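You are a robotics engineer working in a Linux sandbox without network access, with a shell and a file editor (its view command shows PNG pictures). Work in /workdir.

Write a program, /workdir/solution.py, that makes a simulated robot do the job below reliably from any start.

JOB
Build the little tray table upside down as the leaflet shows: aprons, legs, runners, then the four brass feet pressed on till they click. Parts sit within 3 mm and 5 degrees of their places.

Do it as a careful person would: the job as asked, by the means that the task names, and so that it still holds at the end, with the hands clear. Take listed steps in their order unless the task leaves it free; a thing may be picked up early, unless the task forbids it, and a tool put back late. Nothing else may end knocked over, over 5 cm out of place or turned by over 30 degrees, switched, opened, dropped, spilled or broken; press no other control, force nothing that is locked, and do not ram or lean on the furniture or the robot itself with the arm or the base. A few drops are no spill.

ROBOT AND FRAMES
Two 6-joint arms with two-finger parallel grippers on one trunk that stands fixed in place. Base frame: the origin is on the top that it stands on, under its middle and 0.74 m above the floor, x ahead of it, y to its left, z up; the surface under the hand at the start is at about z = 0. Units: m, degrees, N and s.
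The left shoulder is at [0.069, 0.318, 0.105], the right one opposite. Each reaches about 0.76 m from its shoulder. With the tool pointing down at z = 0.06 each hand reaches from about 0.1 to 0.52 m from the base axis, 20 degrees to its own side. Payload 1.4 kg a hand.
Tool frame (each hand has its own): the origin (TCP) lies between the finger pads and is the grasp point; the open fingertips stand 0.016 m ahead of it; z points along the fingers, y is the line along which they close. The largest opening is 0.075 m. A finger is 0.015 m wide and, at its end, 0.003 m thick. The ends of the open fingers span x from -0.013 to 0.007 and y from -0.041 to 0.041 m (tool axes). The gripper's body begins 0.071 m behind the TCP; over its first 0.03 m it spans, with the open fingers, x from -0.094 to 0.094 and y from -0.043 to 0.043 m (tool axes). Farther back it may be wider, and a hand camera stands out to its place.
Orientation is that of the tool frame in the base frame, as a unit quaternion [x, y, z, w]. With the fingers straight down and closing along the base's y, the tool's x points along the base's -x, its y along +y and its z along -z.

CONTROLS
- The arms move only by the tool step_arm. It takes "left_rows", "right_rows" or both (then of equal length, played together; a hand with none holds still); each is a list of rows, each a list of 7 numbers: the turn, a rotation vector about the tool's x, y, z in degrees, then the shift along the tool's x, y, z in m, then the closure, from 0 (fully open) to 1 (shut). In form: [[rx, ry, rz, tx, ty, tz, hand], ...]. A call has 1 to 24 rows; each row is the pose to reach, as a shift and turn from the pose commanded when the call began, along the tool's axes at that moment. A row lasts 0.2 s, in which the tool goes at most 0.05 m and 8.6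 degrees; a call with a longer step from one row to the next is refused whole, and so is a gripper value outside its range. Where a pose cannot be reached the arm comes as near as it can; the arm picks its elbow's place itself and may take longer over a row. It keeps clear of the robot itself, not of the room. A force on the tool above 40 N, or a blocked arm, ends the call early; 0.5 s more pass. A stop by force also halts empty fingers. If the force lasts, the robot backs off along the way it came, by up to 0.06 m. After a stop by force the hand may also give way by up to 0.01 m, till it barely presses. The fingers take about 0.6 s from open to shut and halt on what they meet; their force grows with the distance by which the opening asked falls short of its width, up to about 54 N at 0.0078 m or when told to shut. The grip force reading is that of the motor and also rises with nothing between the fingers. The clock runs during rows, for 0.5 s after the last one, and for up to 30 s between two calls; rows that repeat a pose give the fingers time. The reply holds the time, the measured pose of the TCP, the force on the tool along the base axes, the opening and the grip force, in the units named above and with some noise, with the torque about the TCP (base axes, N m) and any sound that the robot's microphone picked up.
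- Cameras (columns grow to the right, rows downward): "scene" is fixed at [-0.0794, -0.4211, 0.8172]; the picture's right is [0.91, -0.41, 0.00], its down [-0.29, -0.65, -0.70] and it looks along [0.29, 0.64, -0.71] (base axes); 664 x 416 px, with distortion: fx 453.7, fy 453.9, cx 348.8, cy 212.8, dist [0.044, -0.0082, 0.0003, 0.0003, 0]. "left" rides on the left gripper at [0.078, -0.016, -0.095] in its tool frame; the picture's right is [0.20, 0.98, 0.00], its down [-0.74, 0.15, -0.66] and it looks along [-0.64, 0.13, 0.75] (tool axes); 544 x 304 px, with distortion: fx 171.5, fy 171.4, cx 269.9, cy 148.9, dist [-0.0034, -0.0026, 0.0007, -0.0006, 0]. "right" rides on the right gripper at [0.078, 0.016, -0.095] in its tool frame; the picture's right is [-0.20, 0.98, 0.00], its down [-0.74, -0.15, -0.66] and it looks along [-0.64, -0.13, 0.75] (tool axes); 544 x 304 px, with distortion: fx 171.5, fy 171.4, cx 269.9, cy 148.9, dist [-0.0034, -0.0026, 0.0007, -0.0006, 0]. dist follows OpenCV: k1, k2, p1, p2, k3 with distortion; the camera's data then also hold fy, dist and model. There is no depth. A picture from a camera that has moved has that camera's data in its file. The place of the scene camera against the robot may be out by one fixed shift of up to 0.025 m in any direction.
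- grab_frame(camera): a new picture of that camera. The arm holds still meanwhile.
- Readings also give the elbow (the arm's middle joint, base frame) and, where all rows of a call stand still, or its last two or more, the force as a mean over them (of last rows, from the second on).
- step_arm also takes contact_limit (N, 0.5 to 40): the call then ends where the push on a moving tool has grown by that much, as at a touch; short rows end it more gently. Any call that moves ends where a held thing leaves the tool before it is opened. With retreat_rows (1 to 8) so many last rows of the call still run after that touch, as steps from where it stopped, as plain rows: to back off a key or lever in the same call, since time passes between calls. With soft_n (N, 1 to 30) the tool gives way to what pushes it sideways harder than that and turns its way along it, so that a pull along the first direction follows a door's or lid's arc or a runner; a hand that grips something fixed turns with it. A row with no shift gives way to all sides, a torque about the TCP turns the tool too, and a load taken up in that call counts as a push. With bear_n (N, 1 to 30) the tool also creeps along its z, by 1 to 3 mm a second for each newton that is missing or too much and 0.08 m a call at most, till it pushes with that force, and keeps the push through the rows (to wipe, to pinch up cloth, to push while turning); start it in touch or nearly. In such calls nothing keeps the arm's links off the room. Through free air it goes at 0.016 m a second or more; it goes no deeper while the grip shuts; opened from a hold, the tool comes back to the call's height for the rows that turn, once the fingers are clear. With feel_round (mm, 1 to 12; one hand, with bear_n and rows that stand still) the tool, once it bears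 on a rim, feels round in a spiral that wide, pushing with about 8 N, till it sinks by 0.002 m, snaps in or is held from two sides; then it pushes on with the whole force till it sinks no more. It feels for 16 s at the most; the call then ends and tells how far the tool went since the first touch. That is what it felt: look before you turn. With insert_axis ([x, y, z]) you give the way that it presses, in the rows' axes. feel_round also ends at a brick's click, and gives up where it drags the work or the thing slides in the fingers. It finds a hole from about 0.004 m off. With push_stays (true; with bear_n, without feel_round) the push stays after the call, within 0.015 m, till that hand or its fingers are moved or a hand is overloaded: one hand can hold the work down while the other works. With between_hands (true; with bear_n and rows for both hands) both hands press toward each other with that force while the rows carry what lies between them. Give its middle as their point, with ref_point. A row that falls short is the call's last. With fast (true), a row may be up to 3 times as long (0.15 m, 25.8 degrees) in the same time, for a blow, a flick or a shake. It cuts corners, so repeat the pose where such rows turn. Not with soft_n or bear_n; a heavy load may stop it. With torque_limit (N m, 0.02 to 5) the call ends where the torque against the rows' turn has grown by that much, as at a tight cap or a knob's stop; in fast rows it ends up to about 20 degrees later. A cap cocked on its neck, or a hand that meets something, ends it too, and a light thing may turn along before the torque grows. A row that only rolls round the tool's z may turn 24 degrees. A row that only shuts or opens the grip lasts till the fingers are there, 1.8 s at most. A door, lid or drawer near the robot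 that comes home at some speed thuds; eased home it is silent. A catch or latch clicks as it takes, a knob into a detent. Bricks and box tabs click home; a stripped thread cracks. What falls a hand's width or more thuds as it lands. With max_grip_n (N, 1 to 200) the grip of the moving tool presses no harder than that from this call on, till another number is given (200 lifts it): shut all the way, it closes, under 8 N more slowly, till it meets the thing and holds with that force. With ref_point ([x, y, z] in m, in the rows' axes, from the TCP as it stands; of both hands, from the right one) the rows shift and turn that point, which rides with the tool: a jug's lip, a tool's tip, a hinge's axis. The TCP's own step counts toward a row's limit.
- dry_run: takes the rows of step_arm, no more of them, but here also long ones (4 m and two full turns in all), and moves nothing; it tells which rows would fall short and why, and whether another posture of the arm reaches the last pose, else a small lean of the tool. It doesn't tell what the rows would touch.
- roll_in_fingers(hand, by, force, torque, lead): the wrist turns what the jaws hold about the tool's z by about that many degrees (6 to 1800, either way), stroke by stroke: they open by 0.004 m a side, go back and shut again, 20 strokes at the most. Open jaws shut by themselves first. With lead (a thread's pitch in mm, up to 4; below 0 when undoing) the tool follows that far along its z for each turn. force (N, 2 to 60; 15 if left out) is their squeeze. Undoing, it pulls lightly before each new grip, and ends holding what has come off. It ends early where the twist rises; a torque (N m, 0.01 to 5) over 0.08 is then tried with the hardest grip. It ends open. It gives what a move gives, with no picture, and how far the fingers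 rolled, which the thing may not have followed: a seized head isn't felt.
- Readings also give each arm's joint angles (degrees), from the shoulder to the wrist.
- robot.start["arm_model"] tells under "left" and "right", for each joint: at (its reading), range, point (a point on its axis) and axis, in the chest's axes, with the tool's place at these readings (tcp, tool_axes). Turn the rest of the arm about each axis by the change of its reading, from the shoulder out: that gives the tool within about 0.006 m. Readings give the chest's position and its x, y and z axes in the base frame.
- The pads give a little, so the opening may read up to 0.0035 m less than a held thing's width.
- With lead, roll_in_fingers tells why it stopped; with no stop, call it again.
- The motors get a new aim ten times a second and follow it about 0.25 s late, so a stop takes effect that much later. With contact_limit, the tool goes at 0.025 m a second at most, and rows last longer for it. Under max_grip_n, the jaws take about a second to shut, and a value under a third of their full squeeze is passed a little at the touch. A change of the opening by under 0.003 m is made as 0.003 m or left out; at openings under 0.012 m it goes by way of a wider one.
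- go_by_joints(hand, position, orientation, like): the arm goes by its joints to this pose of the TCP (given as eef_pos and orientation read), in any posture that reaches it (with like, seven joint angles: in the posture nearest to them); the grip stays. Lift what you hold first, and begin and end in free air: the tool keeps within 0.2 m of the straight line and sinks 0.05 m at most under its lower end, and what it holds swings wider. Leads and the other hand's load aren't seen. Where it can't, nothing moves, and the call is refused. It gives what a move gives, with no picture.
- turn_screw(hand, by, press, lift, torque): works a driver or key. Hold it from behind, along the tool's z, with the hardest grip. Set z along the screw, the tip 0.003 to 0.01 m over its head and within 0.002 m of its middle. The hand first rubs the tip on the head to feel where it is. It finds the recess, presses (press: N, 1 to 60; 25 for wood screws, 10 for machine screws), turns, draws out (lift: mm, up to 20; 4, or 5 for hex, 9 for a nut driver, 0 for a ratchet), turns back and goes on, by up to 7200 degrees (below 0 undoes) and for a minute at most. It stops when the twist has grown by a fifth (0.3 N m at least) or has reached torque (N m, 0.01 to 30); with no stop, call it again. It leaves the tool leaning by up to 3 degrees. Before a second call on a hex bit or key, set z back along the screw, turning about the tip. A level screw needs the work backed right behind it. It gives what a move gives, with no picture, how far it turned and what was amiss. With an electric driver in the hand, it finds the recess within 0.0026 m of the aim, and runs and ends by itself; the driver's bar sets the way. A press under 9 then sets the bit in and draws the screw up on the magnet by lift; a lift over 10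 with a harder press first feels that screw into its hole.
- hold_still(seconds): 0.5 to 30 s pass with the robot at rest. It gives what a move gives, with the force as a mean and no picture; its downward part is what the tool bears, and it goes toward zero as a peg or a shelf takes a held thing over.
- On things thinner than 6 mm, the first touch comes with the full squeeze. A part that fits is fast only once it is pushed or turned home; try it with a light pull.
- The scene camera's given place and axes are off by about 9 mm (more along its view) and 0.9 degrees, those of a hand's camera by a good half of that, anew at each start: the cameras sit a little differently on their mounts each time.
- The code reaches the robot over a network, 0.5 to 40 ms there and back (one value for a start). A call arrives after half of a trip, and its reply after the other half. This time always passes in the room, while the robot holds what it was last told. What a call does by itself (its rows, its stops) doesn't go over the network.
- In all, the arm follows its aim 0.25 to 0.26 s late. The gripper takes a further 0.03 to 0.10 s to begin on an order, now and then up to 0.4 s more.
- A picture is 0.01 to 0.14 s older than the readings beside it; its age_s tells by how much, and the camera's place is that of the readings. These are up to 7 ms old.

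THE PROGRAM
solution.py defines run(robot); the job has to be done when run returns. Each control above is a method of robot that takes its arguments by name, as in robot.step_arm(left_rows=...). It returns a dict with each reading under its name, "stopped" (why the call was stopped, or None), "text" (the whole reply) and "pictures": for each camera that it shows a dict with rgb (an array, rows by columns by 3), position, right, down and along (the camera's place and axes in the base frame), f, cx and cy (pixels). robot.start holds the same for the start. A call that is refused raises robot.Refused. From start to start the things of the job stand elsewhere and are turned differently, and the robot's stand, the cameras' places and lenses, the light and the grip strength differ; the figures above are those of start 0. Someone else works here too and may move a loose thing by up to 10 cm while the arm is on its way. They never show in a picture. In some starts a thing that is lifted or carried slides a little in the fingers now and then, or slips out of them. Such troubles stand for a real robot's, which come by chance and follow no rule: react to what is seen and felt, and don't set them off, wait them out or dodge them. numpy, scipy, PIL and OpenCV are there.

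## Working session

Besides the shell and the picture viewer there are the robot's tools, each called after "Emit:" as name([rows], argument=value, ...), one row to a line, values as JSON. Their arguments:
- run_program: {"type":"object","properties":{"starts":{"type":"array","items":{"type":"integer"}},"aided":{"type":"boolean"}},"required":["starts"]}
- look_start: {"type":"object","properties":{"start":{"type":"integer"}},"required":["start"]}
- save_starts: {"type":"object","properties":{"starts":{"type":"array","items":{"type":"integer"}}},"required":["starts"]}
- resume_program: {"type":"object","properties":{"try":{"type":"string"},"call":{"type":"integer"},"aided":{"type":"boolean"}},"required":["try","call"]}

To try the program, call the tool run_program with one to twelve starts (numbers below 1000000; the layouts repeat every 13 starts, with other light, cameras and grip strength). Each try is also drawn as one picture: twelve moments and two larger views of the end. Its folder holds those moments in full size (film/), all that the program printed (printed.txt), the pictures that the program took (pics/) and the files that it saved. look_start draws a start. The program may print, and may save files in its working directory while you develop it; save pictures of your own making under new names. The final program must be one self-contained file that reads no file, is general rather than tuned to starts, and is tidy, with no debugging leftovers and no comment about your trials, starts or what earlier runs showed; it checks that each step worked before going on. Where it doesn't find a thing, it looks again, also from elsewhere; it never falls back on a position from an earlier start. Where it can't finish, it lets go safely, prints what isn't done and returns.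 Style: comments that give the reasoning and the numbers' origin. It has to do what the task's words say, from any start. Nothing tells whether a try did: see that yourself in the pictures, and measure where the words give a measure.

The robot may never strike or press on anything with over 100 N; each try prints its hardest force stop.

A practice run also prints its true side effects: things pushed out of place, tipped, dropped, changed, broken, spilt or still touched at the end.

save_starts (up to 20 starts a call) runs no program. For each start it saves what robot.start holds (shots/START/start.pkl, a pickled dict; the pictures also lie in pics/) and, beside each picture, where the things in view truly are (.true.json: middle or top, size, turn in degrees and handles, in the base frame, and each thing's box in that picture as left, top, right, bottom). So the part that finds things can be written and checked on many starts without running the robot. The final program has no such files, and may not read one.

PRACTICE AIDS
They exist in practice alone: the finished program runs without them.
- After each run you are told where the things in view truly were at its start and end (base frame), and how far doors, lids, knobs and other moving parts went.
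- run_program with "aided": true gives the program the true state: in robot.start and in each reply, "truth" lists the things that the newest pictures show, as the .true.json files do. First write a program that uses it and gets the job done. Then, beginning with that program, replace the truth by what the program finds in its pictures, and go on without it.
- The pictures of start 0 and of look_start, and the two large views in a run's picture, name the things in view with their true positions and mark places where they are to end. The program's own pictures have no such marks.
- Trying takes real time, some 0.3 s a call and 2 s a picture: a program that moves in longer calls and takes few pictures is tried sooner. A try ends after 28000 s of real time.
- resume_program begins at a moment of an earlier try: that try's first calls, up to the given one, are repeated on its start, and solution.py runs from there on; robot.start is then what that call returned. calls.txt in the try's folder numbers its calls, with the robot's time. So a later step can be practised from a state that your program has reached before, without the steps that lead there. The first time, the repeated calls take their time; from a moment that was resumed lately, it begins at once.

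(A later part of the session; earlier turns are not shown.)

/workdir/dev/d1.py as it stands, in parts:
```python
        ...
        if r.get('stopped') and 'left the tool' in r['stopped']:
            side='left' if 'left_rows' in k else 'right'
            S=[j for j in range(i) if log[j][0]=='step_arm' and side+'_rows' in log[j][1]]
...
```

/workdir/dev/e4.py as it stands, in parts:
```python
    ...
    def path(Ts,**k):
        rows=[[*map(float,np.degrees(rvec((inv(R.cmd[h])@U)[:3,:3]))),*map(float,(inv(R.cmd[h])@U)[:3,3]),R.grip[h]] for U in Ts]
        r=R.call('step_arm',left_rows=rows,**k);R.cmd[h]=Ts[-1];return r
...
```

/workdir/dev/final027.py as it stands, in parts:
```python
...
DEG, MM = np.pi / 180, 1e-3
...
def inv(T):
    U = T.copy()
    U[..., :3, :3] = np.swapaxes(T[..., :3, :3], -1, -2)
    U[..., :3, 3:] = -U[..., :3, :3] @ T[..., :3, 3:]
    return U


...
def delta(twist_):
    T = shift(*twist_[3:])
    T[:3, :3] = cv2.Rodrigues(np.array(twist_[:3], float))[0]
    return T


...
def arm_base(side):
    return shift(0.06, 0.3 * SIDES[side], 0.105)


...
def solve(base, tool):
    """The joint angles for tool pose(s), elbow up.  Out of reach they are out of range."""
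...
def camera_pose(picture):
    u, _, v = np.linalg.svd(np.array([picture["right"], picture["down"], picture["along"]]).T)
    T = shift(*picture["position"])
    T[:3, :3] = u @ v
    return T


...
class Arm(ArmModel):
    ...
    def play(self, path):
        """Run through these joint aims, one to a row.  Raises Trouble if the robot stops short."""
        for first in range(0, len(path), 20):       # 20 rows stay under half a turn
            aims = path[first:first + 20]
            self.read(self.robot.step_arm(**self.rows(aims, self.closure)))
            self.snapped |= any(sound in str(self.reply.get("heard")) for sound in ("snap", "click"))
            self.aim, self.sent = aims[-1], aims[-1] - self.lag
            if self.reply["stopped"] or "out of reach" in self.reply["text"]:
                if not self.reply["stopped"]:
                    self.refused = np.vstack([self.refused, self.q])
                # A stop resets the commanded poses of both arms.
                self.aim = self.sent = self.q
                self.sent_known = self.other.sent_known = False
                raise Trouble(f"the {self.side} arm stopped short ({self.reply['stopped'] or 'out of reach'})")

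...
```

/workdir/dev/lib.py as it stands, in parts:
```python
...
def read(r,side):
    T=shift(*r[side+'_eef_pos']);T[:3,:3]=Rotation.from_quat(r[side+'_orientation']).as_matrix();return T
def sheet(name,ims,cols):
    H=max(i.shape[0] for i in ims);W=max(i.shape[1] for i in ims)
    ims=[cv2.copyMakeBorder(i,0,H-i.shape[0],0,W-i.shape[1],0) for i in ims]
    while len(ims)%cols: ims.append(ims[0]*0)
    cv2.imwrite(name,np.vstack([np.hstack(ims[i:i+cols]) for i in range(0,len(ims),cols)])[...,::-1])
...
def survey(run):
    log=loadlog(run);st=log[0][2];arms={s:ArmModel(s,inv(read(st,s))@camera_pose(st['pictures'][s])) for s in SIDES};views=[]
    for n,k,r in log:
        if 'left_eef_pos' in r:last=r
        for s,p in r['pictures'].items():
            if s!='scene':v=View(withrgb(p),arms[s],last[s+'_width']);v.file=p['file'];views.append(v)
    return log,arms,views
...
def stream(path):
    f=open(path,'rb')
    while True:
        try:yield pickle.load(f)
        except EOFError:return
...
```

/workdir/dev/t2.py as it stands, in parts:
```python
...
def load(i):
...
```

View /workdir/runs/028_start111/film.png

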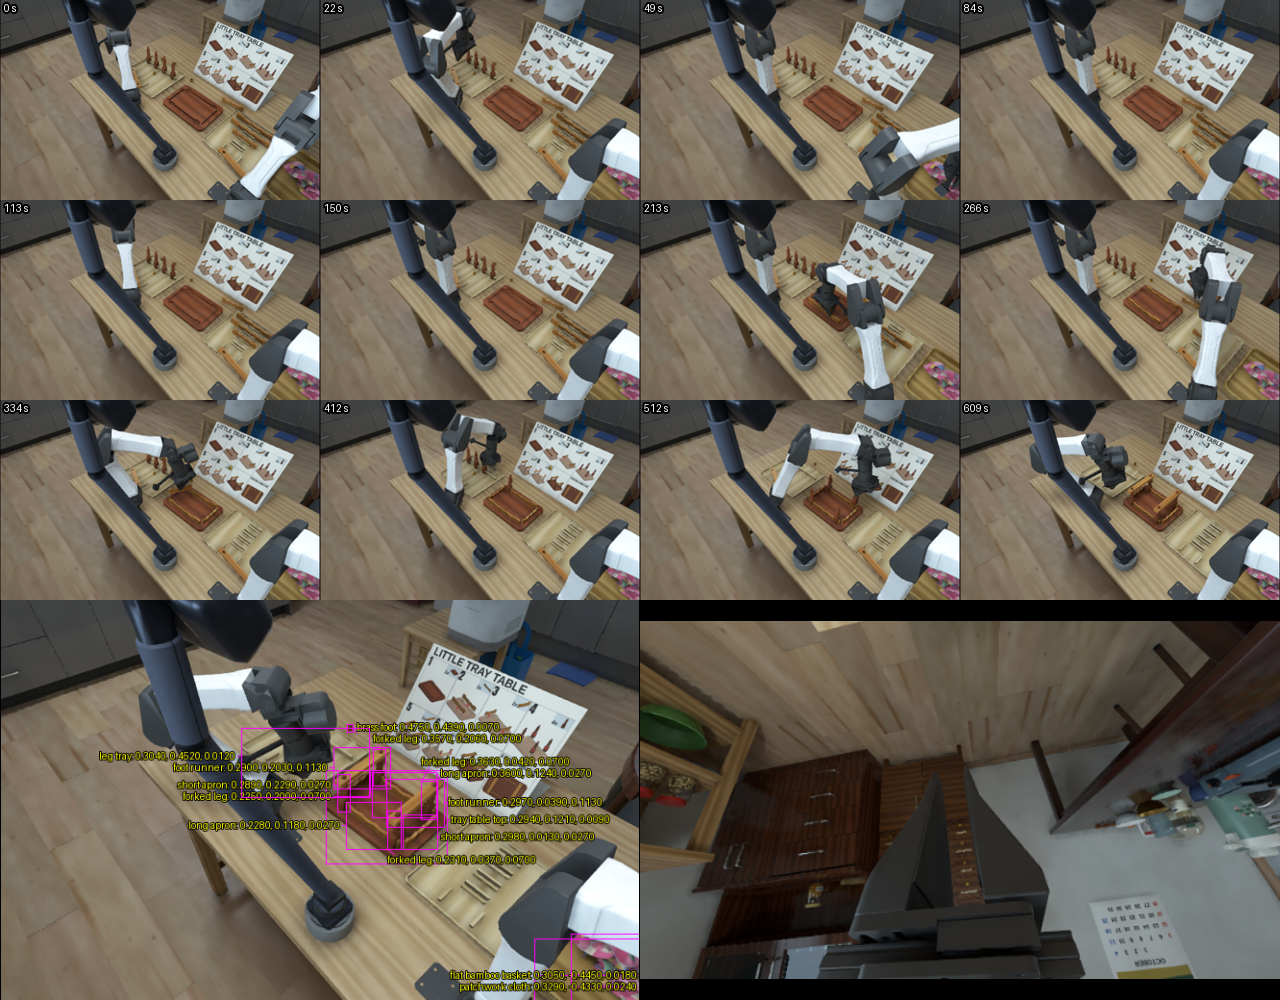

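View /workdir/runs/028_start109/film.png

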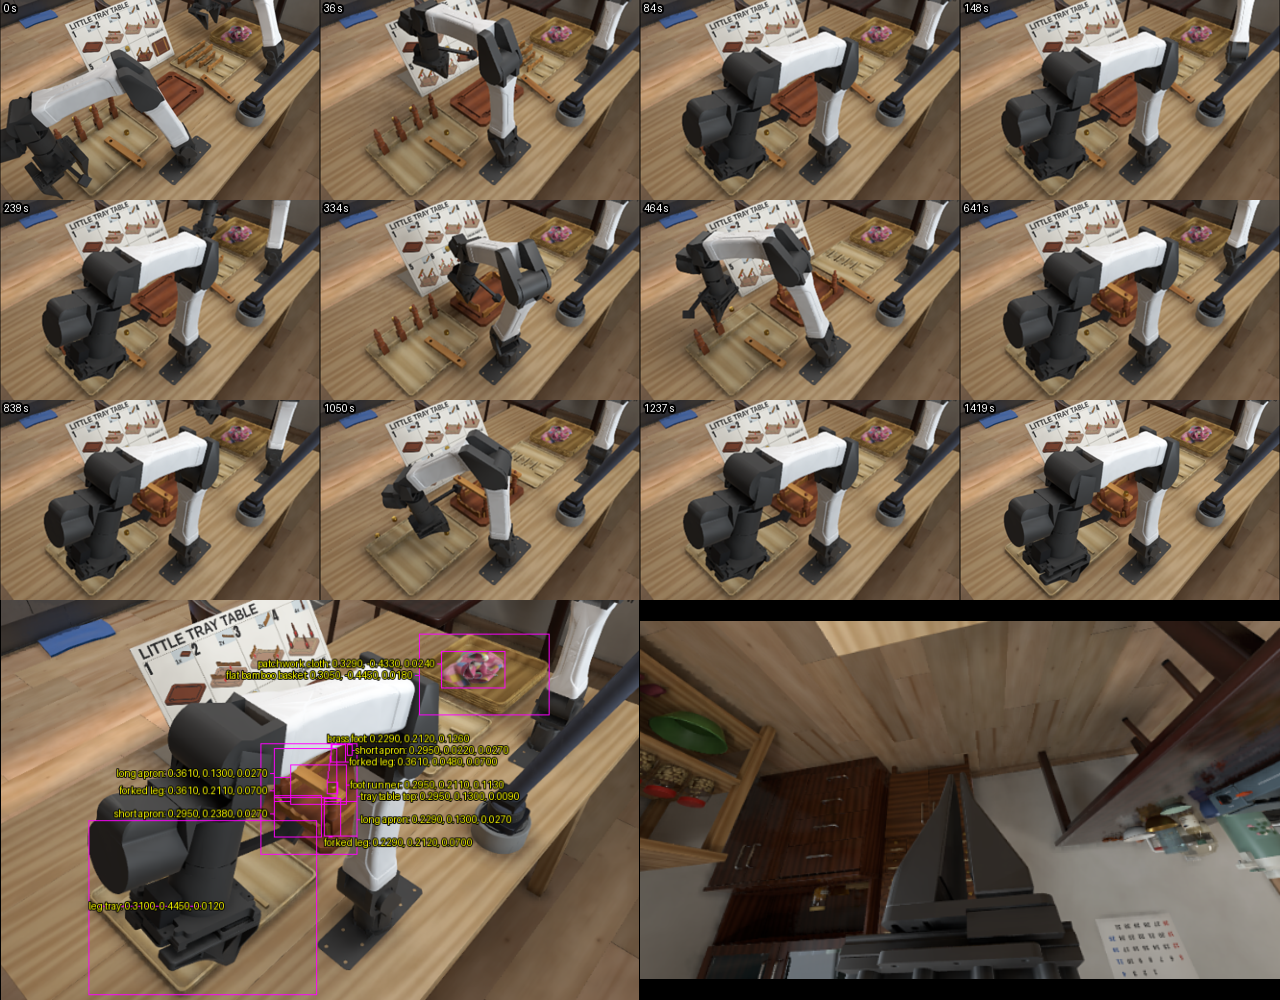

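```bash
cd /workdir/dev; cat > t.py <<'EOF'
from lib import *
import json
def files(run):return sorted(glob.glob(f'../runs/{run}/pics/*left.png'),key=lambda p:int(os.path.basename(p).split('_')[0]))
f=files('028_start109');g=files('028_start111')
print(json.load(open(g[-1][:-3]+'json')))
S=pickle.load(open('/workdir/shots/0/start.pkl','rb'))
mount=inv(read(S,'left'))@camera_pose(S['pictures']['left'])
for p in g[-4:]:
    d=json.load(open(p[:-3]+'json'));T=camera_pose(d)@inv(mount);print(p,T[:3,3],solve(arm_base('left'),T)/DEG)
ims=[cv2.imread(p)[...,::-1] for p in (f[-3],f[-1],g[-2],g[-1])]
ims+=[cv2.resize(cv2.imread('../runs/028_start111/film/'+sorted(os.listdir('../runs/028_start111/film'))[-1])[...,::-1],(544,340))]
sheet('../pics/a.png',ims,2)
EOF
python3 t.py
```

```text
{'position': [0.1879, 0.1337, 0.2457], 'right': [0.521, 0.8506, -0.0718], 'down': [0.5024, -0.2376, 0.8314], 'along': [0.6901, -0.4692, -0.5511], 'f': 171.5, 'cx': 269.9, 'cy': 148.9, 'fy': 171.4, 'dist': [-0.0034, -0.0026, 0.0007, -0.0006, 0], 'model': 'radial', 'age_s': 0.107}
../runs/028_start111/pics/367_left.png [0.2816 0.0492 0.1668] [-49.7533  12.6577  79.8392  78.7795  13.9708  50.6605]
../runs/028_start111/pics/369_left.png [0.2803 0.0484 0.1448] [-50.1519  12.1913  85.4734  74.0228  14.2874  50.9901]
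../runs/028_start111/pics/372_left.png [0.2814 0.0485 0.1213] [-49.9781  11.4784  91.7205  67.8664  14.1762  50.5522]
../runs/028_start111/pics/378_left.png [0.272  0.0758 0.1757] [-46.0574   3.8856  88.3443  71.8898  -0.0857   3.4459]
```

View /workdir/pics/a.png

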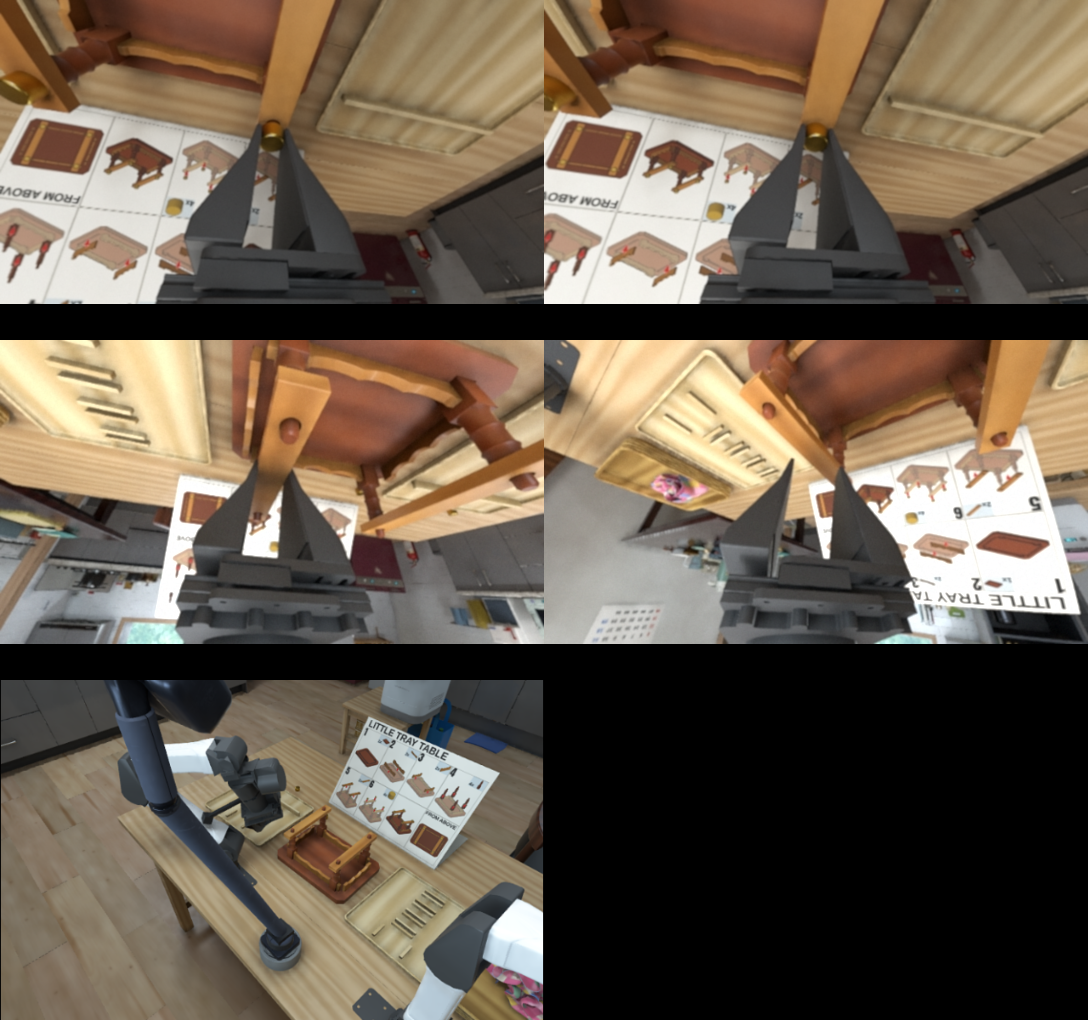

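```bash
cd /workdir/dev; cat > t.py <<'EOF'
from lib import *
import re
for d in sorted(glob.glob('../runs/0[12]*/log.pkl')):
    prev=None
    for i,(n,k,r) in enumerate(stream(d)):
        if n=='step_arm' and 'out of reach' in r.get('text',''):
            s='left' if 'left_rows' in k else 'right'
            q=solve(arm_base(s),read(r,s));q0=solve(arm_base(s),read(prev,s));R=k[s+'_rows']
            Q=[solve(arm_base(s),read(prev,s)@delta(np.array(x[:6])*np.repeat([DEG,1],3))) for x in R]
            print(d.split('/')[2],i,s,'from',(q0/DEG).round(),'at',(q/DEG).round(),'to',(Q[-1]/DEG).round(),len(R));print('    ',re.findall(r'[^.\n]*out of reach[^\n]*',r['text'])[0][:400])
        if 'left_eef_pos' in r:prev=r
EOF
python3 t.py
```

```text
011_start15 259 right from [-29. -22.  96.  71.   2. -25.] at [83. 22. 69. 79.  2.  5.] to [85. 23. 68. 79.  2.  5.] 19
     right hand out of reach, approached as far as the arm can: row 19 (row 19: the arm would meet the other arm; short by 0.012 m and 2.0 degrees)
011_start15 267 right from [84. 17. 85. 64.  4.  4.] at [84. 17. 85. 64.  4.  4.] to [84. 17. 85. 64.  4.  4.] 1
     right hand out of reach, approached as far as the arm can: row 1 (row 1: the arm can't take that pose from this posture; short by 0.0 m and 4.0 degrees)
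011_start18 179 left from [-8. 14. 88. 78. -4. 49.] at [-21. -43.  80.  81.  17.  67.] to [ -3. -25.  83.  81.   7.   1.] 20
     left hand out of reach, approached as far as the arm can: row 11 (row 11: joint 4 at its end (1 is at the shoulder); short by 0.013 m and 3.0 degrees)
011_start18 180 left from [-21. -43.  80.  81.  17.  67.] at [-21. -43.  80.  81.  17.  66.] to [ 15. -23. 109.  60. -45. -52.] 14
     left hand out of reach, approached as far as the arm can: row 1 (row 1: the arm can't take that pose from this posture; short by 0.013 m and 7.0 degrees)
011_start19 248 right from [ 15.  -3.  78.  76.   6. -14.] at [84. 23. 68. 81.  3.  5.] to [84. 23. 68. 81.  2.  5.] 12
     right hand out of reach, approached as far as the arm can: row 12 (row 12: the arm would meet the other arm; short by 0.003 m and 1.0 degrees)
011_start19 266 right from [ -4. -33. 130.  75.   1.   1.] at [ -4. -33. 132.  73.   1.   1.] to [ -4. -34. 137.  68.   1.   1.] 17
     right hand out of reach, approached as far as the arm can: row 8 (row 8: the arm would meet the robot's body; short by 0.006 m and 1.0 degrees)
011_start22 96 left from [ -7. -34. 142.  74.  -2. -78.] at [ -7. -33. 138.  77.  -2. -35.] to [ -7. -33. 137.  78.  -2. -28.] 8
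     left hand out of reach, approached as far as the arm can: row 7 (row 7: the arm would meet the robot's body; short by 0.003 m and 4.0 degrees)
018_start39 147 left from [-41.   3.  98.  59.   0.  66.] at [-18. -24. 121.  51.  -1. 117.] to [ -6. -39. 134.  46.  -1. 148.] 15
     left hand out of reach, approached as far as the arm can: row 10 (row 10: joint 6 at its end (1 is at the shoulder); short by 0.005 m and 4.0 degrees)
018_start39 157 left from [-35. -10. 100.  84.  21. -54.] at [-47. -14. 105.  88.  13. -37.] to [-76. -22. 112. 100.  -4.   2.] 7
     left hand out of reach, approached as far as the arm can: row 3 (row 3: joint 4 at its end (1 is at the shoulder); short by 0.021 m and 2.0 degrees)
018_start42 142 left from [-61.  20.  88.  63.  -5. -39.] at [ -39.  -20.  123.   48.   -5. -117.] to [ -31.  -36.  137.   43.   -4. -148.] 13
     left hand out of reach, approached as far as the arm can: row 10 (row 10: joint 6 at its end (1 is at the shoulder); short by 0.014 m and 7.0 degrees)
018_start42 145 left from [ -39.  -20.  123.   48.   -5. -117.] at [ 13. -28. 121.  88.   8. -49.] to [ 28. -30. 118.  96.  12. -37.] 20
     left hand out of reach, approached as far as the arm can: row 17 (row 17: joint 4 at its end (1 is at the shoulder); short by 0.007 m and 3.0 degrees)
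018_start46 404 left from [-72.  52.  41.  72. -12. -27.] at [-58.  40.  52.  88. -13. -81.] to [ -43.   30.   56.  106.  -15. -133.] 10
     left hand out of reach, approached as far as the arm can: row 6 (row 6: joint 4 at its end (1 is at the shoulder); short by 0.019 m and 5.0 degrees)
018_start46 406 left from [-58.  40.  51.  88. -14. -81.] at [-59.  49.  37.  88. -10. -67.] to [-63.  65.  14.  91.  -0. -42.] 14
     left hand out of reach, approached as far as the arm can: row 6 (row 6: joint 4 at its end (1 is at the shoulder); short by 0.009 m and 3.0 degrees)
021_start61 140 left from [  0. -35. 141.  74.  -7. -86.] at [  0. -38. 137.  79.  -6. -49.] to [ -0. -39. 136.  81.  -6. -40.] 7
     left hand out of reach, approached as far as the arm can: row 6 (row 6: the arm would meet the robot's body; short by 0.005 m and 5.0 degrees)
025_start73 298 left from [ 11. -31. 135.  75.  -0. -66.] at [ 19. -33. 136.  75.  -4. -63.] to [ 38. -39. 138.  73. -13. -56.] 6
     left hand out of reach, approached as far as the arm can: row 3 (row 3: the arm would meet the robot's body; short by 0.004 m and 7.0 degrees)
025_start74 142 left from [ -0. -34. 141.  74.  -7. -85.] at [  0. -38. 136.  80.  -6. -46.] to [ -1. -38. 136.  81.  -5. -39.] 7
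     left hand out of reach, approached as far as the arm can: row 7 (row 7: the arm would meet the robot's body; short by 0.006 m and 6.0 degrees)
```

```bash
cd /workdir; ls; ls src dev | head -100; wc -l src/*.py; grep -n "def " src/h_work.py src/e_motion.py
```

```text
__pycache__
dev
pics
runs
shots
solution.py
src
start0
dev:
L
LL
S
base.py
build.sh
c1.py
c2.py
c3.py
c4.py
cal.pkl
crop.py
d1.py
div.py
e.tmp
e1.py
e2.py
e3.py
e4.py
e5.py
e6.py
e7.py
e8.py
ed.py
f1.py
f2.py
f3.py
fake.py
final.py
final027.py
k1.py
k2.py
k3.py
k4.py
kin0.py
l1.py
l2.py
lag.npy
legfits.pkl
lib.py
m1.py
m2.py
m3.py
m4.py
m5.py
m6.py
m7.py
meas.pkl
mkres.py
mont.py
multi.py
n1.py
n2.py
n3.py
n4.py
n5.py
n6.py
n7.py
o1.tmp
o2.tmp
p1.py
p2.py
pf.py
pl.py
r1.py
r2.py
rec.py
rf.py
rs.py
s1.py
show.py
slip.py
src015
src018
src022
src026
sv.py
t.py
t1.py
t2.py
t2.tmp
t3.py
t4.py
u1.py
u2.py
u3.py
u4.py
u5.py
u6.py
u7.py
u8.py
u9.py
v015.py
v1.py
v2.py
v3.py
v4.py
v5.py
w1.py
w2.py
   190 src/a_geometry.py
   242 src/b_shapes.py
   202 src/c_vision.py
   249 src/d_filter.py
   293 src/e_motion.py
   326 src/f_finding.py
   124 src/g_plan.py
   789 src/h_work.py
  2415 total
src/h_work.py:20:    def __init__(self, robot):
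src/h_work.py:33:    def held(self):
src/h_work.py:36:    def parts(self, shape, parent):
src/h_work.py:39:    def kind_of(self, part):
src/h_work.py:42:    def free_places(self, kind):
src/h_work.py:46:    def obstacles(self, *skip):
src/h_work.py:52:    def inland(self, poses):
src/h_work.py:61:    def surroundings(self, arm, floor):
src/h_work.py:67:    def travel(self, arm, aim, floor=0.04):
src/h_work.py:73:    def travel_to_first(self, arm, aims, floor=0.04):
src/h_work.py:82:    def park(self, arm):
src/h_work.py:87:    def rise(self, arm, height):
src/h_work.py:97:    def view(self, arm):
src/h_work.py:102:    def look(self, arm, measure_held=False, may_slide=True):
src/h_work.py:118:    def pads(self, arm):
src/h_work.py:123:    def look_from_aside(self, arm, part, tool):
src/h_work.py:132:    def check(self, view, part, move=NUDGE):
src/h_work.py:146:    def wake(self, arm):
src/h_work.py:154:    def survey_view(self, arm):
src/h_work.py:161:    def look_round(self, rings):
src/h_work.py:185:    def look_closely(self, spot):
src/h_work.py:198:    def find_top(self, survey):
src/h_work.py:200:        def measure_at(pose):
src/h_work.py:206:        def quality_at(pose):
src/h_work.py:221:    def check_stand(self, survey, leg):
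src/h_work.py:233:    def take_stock(self):
src/h_work.py:235:        def lacking(kind):
src/h_work.py:271:    def next_kind(self):
src/h_work.py:275:    def choose(self, kind):
src/h_work.py:289:    def effort(self, arm, tools, widths, skip=None, lift=0.022, also=()):
src/h_work.py:295:    def moves(self, kind, parts):
src/h_work.py:297:        def taking(arm, pose, skip=None):
src/h_work.py:300:        def putting(arm, pose, grasps, lift=0.022):
src/h_work.py:305:        def into_table(arm, grasps):
src/h_work.py:309:        def best(puts, top=None):
src/h_work.py:344:    def rescues(self, part):
src/h_work.py:351:    def shoves(self, part):
src/h_work.py:382:    def lying(self, shape, pose):
src/h_work.py:389:    def handovers(self, kind, home):
src/h_work.py:417:    def landings(self):
src/h_work.py:448:    def spots(self, kind, count=16):
src/h_work.py:459:    def approach(self, arm, part, grasp, height):
src/h_work.py:461:        def over(height):
src/h_work.py:476:    def pick(self, kind, move):
src/h_work.py:501:    def close_on(self, move):
src/h_work.py:516:    def hand_over(self, kind, move):
src/h_work.py:526:    def offset(self, part, place):
src/h_work.py:530:    def corner_offsets(self, kind, part, place):
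src/h_work.py:533:    def seat(self, kind, part):
src/h_work.py:543:    def over(self, arm, place, height):
src/h_work.py:546:    def sight_place(self, arm, kind, place, **how):
src/h_work.py:561:    def shake_through(self, arm, kind, place, heights, sway=0.0):
src/h_work.py:571:    def work_in(self, arm, kind, goal):
src/h_work.py:607:    def insert(self, kind, move):
src/h_work.py:621:    def touch(self, arm, part, grasp):
src/h_work.py:627:    def press_foot(self, kind, move):
src/h_work.py:638:    def shove(self, _, move):
src/h_work.py:653:    def distrust(self, move):
src/h_work.py:656:    def lose_sight_of(self, move):
src/h_work.py:663:    def press_home(self, arm, place, tool):
src/h_work.py:678:    def tick_off(self, arm, kind, part, place):
src/h_work.py:687:    def put_down(self, _, move):
src/h_work.py:702:    def let_go(self, arm, opening, keeper=None):
src/h_work.py:712:    def recover(self, trouble):
src/h_work.py:725:    def step(self, kind):
src/h_work.py:742:    def build(self):
src/h_work.py:764:    def set_aside(self, arm):
src/h_work.py:771:    def finish(self):
src/h_work.py:784:def run(robot):
src/e_motion.py:13:def tool_pose(heading, tilt):
src/e_motion.py:18:def lifted(tools, height):
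src/e_motion.py:24:def gripper_balls():
src/e_motion.py:42:def shape_balls(shape):
src/e_motion.py:52:def placed(T, balls):
src/e_motion.py:57:def clearance(obstacles, balls):
src/e_motion.py:75:def straight(start, goal, count):
src/e_motion.py:84:    def __init__(self, robot, side):
src/e_motion.py:93:    def read_pose(self, reply):
src/e_motion.py:98:    def read(self, reply):
src/e_motion.py:104:    def commanded(self, q):
src/e_motion.py:107:    def rows(self, path, closure):
src/e_motion.py:113:    def play(self, path):
src/e_motion.py:128:    def learn_lag(self):
src/e_motion.py:134:    def accepts(self, tool):
src/e_motion.py:147:    def resync(self):
src/e_motion.py:156:    def between(self, start, goal, stride):
src/e_motion.py:164:    def glide(self, waypoints, stride=0.04):
src/e_motion.py:168:    def line(self, goal, stride=0.008):
src/e_motion.py:175:    def shake(self, q):
src/e_motion.py:182:    def settling(self, q, count=12):
src/e_motion.py:187:    def go(self, goal, stride=0.008, settle=False):
src/e_motion.py:193:    def pressing(self, tool, point, newtons):
src/e_motion.py:202:    def ease_to(self, aim):
src/e_motion.py:205:    def grip(self, width):
src/e_motion.py:209:    def trunk_gaps(self, q):
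src/e_motion.py:212:    def slacks(self, q):
src/e_motion.py:222:    def room(self, tools):
src/e_motion.py:228:    def leaning(self, tool):
src/e_motion.py:236:    def balls(self, q, width=None, load=True):
src/e_motion.py:246:    def bulk(self, q):
src/e_motion.py:251:    def raised(self, swing):
src/e_motion.py:255:    def route(self, goal, obstacles, rng, margin=0.025):
src/e_motion.py:261:        def free(a, b):
```

```bash
cd /workdir; cat src/e_motion.py
```

```text
# -------------------------------------------------------------------------------------- motion

FULL_WIDTH, SHUT, FINGERTIP = 0.075, 0.004, 0.016
# How far a joint may stand from its aim before its motor overcomes the friction.
STICTION = np.array([0.2, 0.33, 0.5, 0.4, 0.35, 0.3]) * DEG
STIFFNESS = np.array([80, 80, 80, 10, 10, 10])      # N m/rad: force readings against how far the joints give


class Trouble(Exception):
    """A step didn't work."""


def tool_pose(heading, tilt):
    """Fingers down, the camera looking toward heading, and the fingers leaning that way by tilt."""
    return turn(Z, heading) @ turn(Y, -np.asarray(tilt)) @ FINGERS_DOWN


def lifted(tools, height):
    """Tool poses raised square to their line of closing, so that what is between the fingers stays there."""
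    y = tools[..., :3, Y]
    return shift(*np.moveaxis(unit(UP - y * y[..., Z:]) * height, -1, 0)) @ tools


def gripper_balls():
    """Balls (centre and radius, tool frame) that fill the gripper's body, its camera and the shut fingers."""
    body = [(x, y, z, 22) for x, z in ((-76, -72), (-72, -85), (-45, -85), (-15, -85)) for y in (-24, 0, 24)]
    body += [(x, y, -93, 22) for x in (15, 45, 74) for y in (-21, 21)]
    body += [(-44, 0, -130, 50), (20, 0, -130, 35), (80, 0, -118, 40)]
    fingers = []
    for z in (14.4, 8, 1, -7, -16, -27, -40, -56):
        radius = np.interp(z, (-48, -12, 16), (12, 4, 1.5))
        front, back = 6 - radius, np.interp(z, (-69, 16), (-83, -6)) + radius
        for x in np.linspace(front, back, 2 + int((front - back) / max(7, 2.5 * radius))):
            fingers += [(x, side * radius, z, radius) for side in (1, -1)]
    for_each_width = np.outer([0] * len(body) + [0.5, -0.5] * (len(fingers) // 2), (0, 1, 0, 0))
    return np.array(body + fingers) * MM, for_each_width


GRIPPER_BALLS, GRIPPER_OPENING = gripper_balls()


def shape_balls(shape):
    """Balls that fill a part, in its own frame."""
    balls = []
    for centre, half in shape.boxes:
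        radius = min(half)
        axes = [np.linspace(radius - h, h - radius, 1 + int(np.ceil((h - radius) / 0.007))) for h in half]
        balls += [(*point, 1.2 * radius) for point in carry(centre, grid(*axes))]
    return np.array(balls)


def placed(T, balls):
    centres = carry(T, balls[..., :3])
    return np.concatenate([centres, np.broadcast_to(balls[..., 3:], centres.shape[:-1] + (1,))], -1)


def clearance(obstacles, balls):
    """From each obstacle (first axis) to the nearest ball of each set."""
    return (obstacles.distance(balls[..., :3]) - balls[..., 3]).min(-1)


LINK_BALLS = {1: np.array([(0, 0, z, 0.045) for z in (0.13, 0.2, 0.264)]),
              2: np.array([(x, 0, 0.06, 0.04) for x in (0.06, 0.12, 0.18, 0.245)]),
              3: np.array([(0, 0, -0.05, 0.045)])}


# The robot stops short where these balls of the gripper would meet its columns, their foot plates
# or the pole, each taken as a rod with a radius (mapped with dry_run, good to about 1 cm).
GUARDS = np.array([(-23, 0, -47, 82), (92, 0, -85, 34)]) * MM
TRUNK = Boxes([(shift(0.06, y), (0, 0, 0.095)) for y in (0.3, -0.3)]
              + [(shift(0.07, y), (0, 0.082, 0.061)) for y in (0.3, -0.3)] + [(shift(), (0, 0, 0.2))])
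TRUNK_RADII = np.array([0.044, 0.044, 0, 0, 0.03])


def straight(start, goal, count):
    """So many poses along the straight way from start to goal, the goal included."""
    change = twist(inv(start) @ goal)
    return np.array([start @ delta(change * (k + 1) / count) for k in range(count)])


class Arm(ArmModel):
    """One arm: what it was last told, what it reads, and the ways to move it."""

    def __init__(self, robot, side):
        self.robot, self.side, self.closure, self.snapped = robot, side, 0.0, False
        self.held = self.other = None
        super().__init__(side, inv(self.read_pose(robot.start)) @ camera_pose(robot.start["pictures"][side]))
        self.read(robot.start)
        self.aim = self.sent = self.q
        self.sent_known, self.refused = False, np.zeros((0, 6))
        self.lag, self.lag_looks = np.zeros(6), 0

    def read_pose(self, reply):
        T = shift(*reply[self.side + "_eef_pos"])
        T[:3, :3] = Rotation.from_quat(reply[self.side + "_orientation"]).as_matrix()
        return T

    def read(self, reply):
        self.q = solve(arm_base(self.side), self.read_pose(reply))
        self.reply = reply
        for arm in filter(None, (self, self.other)):
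            arm.width = reply[arm.side + "_width"]

    def commanded(self, q):
        return chain(arm_base(self.side), np.asarray(q))[-1]

    def rows(self, path, closure):
        """The rows of a call that runs through these joint aims."""
        changes = inv(self.commanded(self.sent)) @ self.commanded(path - self.lag)
        changes = [twist(T) / np.repeat([DEG, 1], 3) for T in changes]
        return {self.side + "_rows": [[*change.round(6).tolist(), float(closure)] for change in changes]}

    def play(self, path):
        """Run through these joint aims, one to a row.  Raises Trouble if the robot stops short."""
        for first in range(0, len(path), 20):       # 20 rows stay under half a turn
            aims = path[first:first + 20]
            self.read(self.robot.step_arm(**self.rows(aims, self.closure)))
            self.snapped |= any(sound in str(self.reply.get("heard")) for sound in ("snap", "click"))
            self.aim, self.sent = aims[-1], aims[-1] - self.lag
            if self.reply["stopped"] or "out of reach" in self.reply["text"]:
                if not self.reply["stopped"]:
                    self.refused = np.vstack([self.refused, self.q])
                # A stop resets the commanded poses of both arms.
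                self.aim = self.sent = self.q
                self.sent_known = self.other.sent_known = False
                raise Trouble(f"the {self.side} arm stopped short ({self.reply['stopped'] or 'out of reach'})")

    def learn_lag(self):
        """Settled in free air, the arm rests up to a millimetre off its aim, and much the same nearby."""
        self.lag_looks += 1
        news = np.clip(self.q - self.sent - self.lag, -3 * STICTION, 3 * STICTION)
        self.lag = self.lag + news / (self.lag_looks + 0.3)

    def accepts(self, tool):
        """Close to the trunk, ask the robot whether it would go to this true pose, and remember a no."""
        q = self.joints_for(tool)
        if self.trunk_gaps(q).min() > 0.02:
            return True
        self.resync()
        above, inward = self.raised(q[0]), q + np.array([0, -0.4, 0.8, -0.4, 0, 0]) * DEG      # 3 mm to spare
        path = np.vstack([np.linspace(self.aim, above, 8), np.linspace(above, inward, 8)])
        if "fall short" not in self.robot.dry_run(**self.rows(path, self.closure))["text"]:
            return True
        self.refused = np.vstack([self.refused, q])
        return False

    def resync(self):
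        """Rows count from the commanded pose, which only an absolute move makes known."""
        if not self.sent_known:
            T = self.commanded(self.sent)
            self.read(self.robot.go_by_joints(hand=self.side, position=T[:3, 3].tolist(),
                                              orientation=Rotation.from_matrix(T[:3, :3]).as_quat().tolist(),
                                              like=self.reply[self.side + "_joint angles"]))
            self.sent_known = not self.reply["stopped"]

    def between(self, start, goal, stride):
        """Joint aims from start to goal, gently started and stopped, the tool going at most stride a row."""
        poses = self.commanded(np.linspace(start, goal, 9))
        steps = np.array([twist(inv(a) @ b) for a, b in zip(poses, poses[1:])])
        rows = 8 * max(norm(steps[:, 3:]).max() / stride, norm(steps[:, :3]).max() / (8 * DEG))
        speed = np.r_[0.5, np.ones(max(0, int(np.ceil(rows)) - 1)), 0.5]
        return start + (goal - start) * (np.cumsum(speed) / speed.sum())[:, None]

    def glide(self, waypoints, stride=0.04):
        stops = [self.aim, *waypoints]
        self.play(np.vstack([self.between(a, b, stride) for a, b in zip(stops, stops[1:])]))

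    def line(self, goal, stride=0.008):
        """Joint aims along the straight way from the present aim to a true pose of the tool."""
        start = self.tool(self.aim)
        change = twist(inv(start) @ goal)
        count = 1 + int(max(norm(change[3:]) / stride, norm(change[:3]) / (3 * DEG)))
        return np.array([self.joints_for(T) for T in straight(start, goal, count)])

    def shake(self, q):
        """A back-and-forth of each joint by its stiction, signed so that the fingertips move least."""
        frames = chain(arm_base(self.side), q)
        twists = adjoint(inv(frames[-1] @ shift(z=FINGERTIP))) @ joint_twists(frames)
        patterns = grid((1,), *[(1, -1)] * 5) * STICTION
        return patterns[norm(patterns @ twists[3:].T).argmin()]

    def settling(self, q, count=12):
        """A fading shake leaves each joint in the middle of its friction band: 0.4 mm off instead of 2."""
        k = np.arange(count + 1)
        return q + self.shake(q) * (4 * (1 - k / count) * (-1.0) ** k)[:, None]

    def go(self, goal, stride=0.008, settle=False):
        path = self.line(goal, stride)
        if (self.slacks(path) < np.minimum(0, self.slacks(self.aim)) - 2 * DEG).any():
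            raise Trouble("the way leaves the arm's range")
        self.play(np.vstack([path, self.settling(path[-1])]) if settle else path)

    def pressing(self, tool, point, newtons):
        """The joint aim that presses straight down on a point which the tool meets at this pose.

        Aiming lower would do it too, but the soft joints would then push aside nearly as hard.
        """
        q = self.joints_for(tool)
        twists = joint_twists(chain(self.base(), q + self.errors[self.OFFSET]))
        return q + twists.T @ np.r_[np.cross(point, -UP), -UP] * newtons / STIFFNESS

    def ease_to(self, aim):
        self.play(np.linspace(self.aim, aim, 6)[1:])

    def grip(self, width):
        self.closure = 1 - width / FULL_WIDTH
        self.play(np.array([self.sent + self.lag]))

    def trunk_gaps(self, q):
        return np.moveaxis(clearance(TRUNK, placed(self.commanded(q), GUARDS)), 0, -1) - TRUNK_RADII

    def slacks(self, q):
        """How far joint aims keep from each limit, in rad; a gap of 1 cm counts as a degree.

        The limits are the joints' ends, the trunk, the swing axis under the wrist, and refused aims.
        """
        frames = chain(arm_base(self.side), q)
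        gaps = np.concatenate([self.trunk_gaps(q) + 0.015, (inv(frames[0]) @ frames[-2])[..., X, 3:] - 0.04], -1)
        refused = np.abs(q[..., None, :] - self.refused).max(-1) - 3 * DEG
        return np.concatenate([q - LOWEST, HIGHEST - q, gaps * DEG / 0.01, refused], -1)

    def room(self, tools):
        """The least slack at true poses of the tool; the wrist must be in range truly as well as by its reading."""
        true = solve(self.base(), tools)
        wrist = (HIGHEST - np.abs(true))[..., 3:].min(-1)
        return np.minimum(self.slacks(true - self.errors[self.OFFSET]).min(-1), wrist)

    def leaning(self, tool):
        """This pose of the tool, its fingers leaning outward as far as the wrist needs to reach it."""
        out = tool[:3, 3] - self.base()[:3, 3]
        spot = shift(*tool[:3, 3]) @ turn(Z, np.arctan2(out[Y], out[X]))
        leans = spot @ turn(Y, -np.arange(0, 50) * DEG) @ inv(spot) @ tool
        room = self.room(leans)
        return leans[np.minimum(room, 0).argmax()]

    def balls(self, q, width=None, load=True):
        """The balls of arm, gripper and held part in the base frame, for joint aims q (... x 6)."""
        frames = chain(self.base(), q + self.errors[self.OFFSET])
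        balls = [placed(frames[k], LINK_BALLS[k]) for k in LINK_BALLS]
        opening = np.multiply.outer(self.width if width is None else width, GRIPPER_OPENING)
        balls.append(placed(frames[-1], GRIPPER_BALLS + opening))
        if self.held and load:
            balls.append(placed(frames[-1] @ self.held.local, shape_balls(self.held.shape)))
        return np.concatenate(balls, -2)

    def bulk(self, q):
        """Boxes for the other arm to keep away from.  The fingers count only while they hold something."""
        return [(shift(*centre), [0.9 * radius] * 3) for *centre, radius in self.balls(q, load=False)
                if self.held or radius > 0.02]

    def raised(self, swing):
        """Drawn in and high, where the arm is in nobody's way."""
        return np.r_[swing, np.array([-28, 105, 68, 0, 0]) * DEG]

    def route(self, goal, obstacles, rng, margin=0.025):
        """Waypoints to the joint aim goal that keep a margin, which may shrink toward tight ends."""
        ends = np.array([self.aim, goal])
        tight, end_points = clearance(obstacles, self.balls(ends))[..., None], self.commanded(ends)[:, None, :3, 3]
        least = np.minimum(2 * DEG, self.slacks(ends).min(0)) - 0.2 * DEG

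        def free(a, b):
            q = np.linspace(a, b, 3 + int(np.abs(b - a).max() / (2 * DEG)))
            away = norm(self.commanded(q)[:, :3, 3] - end_points)
            needed = np.minimum(margin, (tight - 0.002 + 0.15 * away).min(1))
            return (self.slacks(q) > least).all() and (clearance(obstacles, self.balls(q)) > needed).all()

        if free(*ends):
            return [goal]
        # Grow a tree from each end, mostly upward and inward, until the two see each other.
        trees = [[[ends[0]]], [[goal]]]
        for attempt in range(600):
            mine, other = trees[attempt % 2], trees[1 - attempt % 2]
            path = mine[rng.integers(len(mine))] if rng.random() < 0.5 else mine[0]
            toward = self.raised(path[-1][0]) + rng.normal(0, 1, 6) * (15, 20, 20, 20, 20, 50) * DEG
            step = (toward - path[-1]) * rng.uniform(0.15, 1)
            if attempt > 40 and rng.random() < 0.5:       # out of a tight spot by any short way
                step = rng.normal(0, 8 * DEG, 6)
            node = np.clip(path[-1] + step, LOWEST + 3 * DEG, HIGHEST - 3 * DEG)
            if free(path[-1], node):
                mine.append(path + [node])
                for back in sorted(other, key=lambda p: np.abs(p[-1] - node).max())[:3]:
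                    if free(node, back[-1]):
                        way = (mine[-1] + back[::-1])[::1 - 2 * (attempt % 2)]
                        k = 1
                        while k < len(way) - 1:
                            if free(way[k - 1], way[k + 1]):
                                del way[k]
                            else:
                                k += 1
                        return way[1:]
        raise Trouble("no free way")
```

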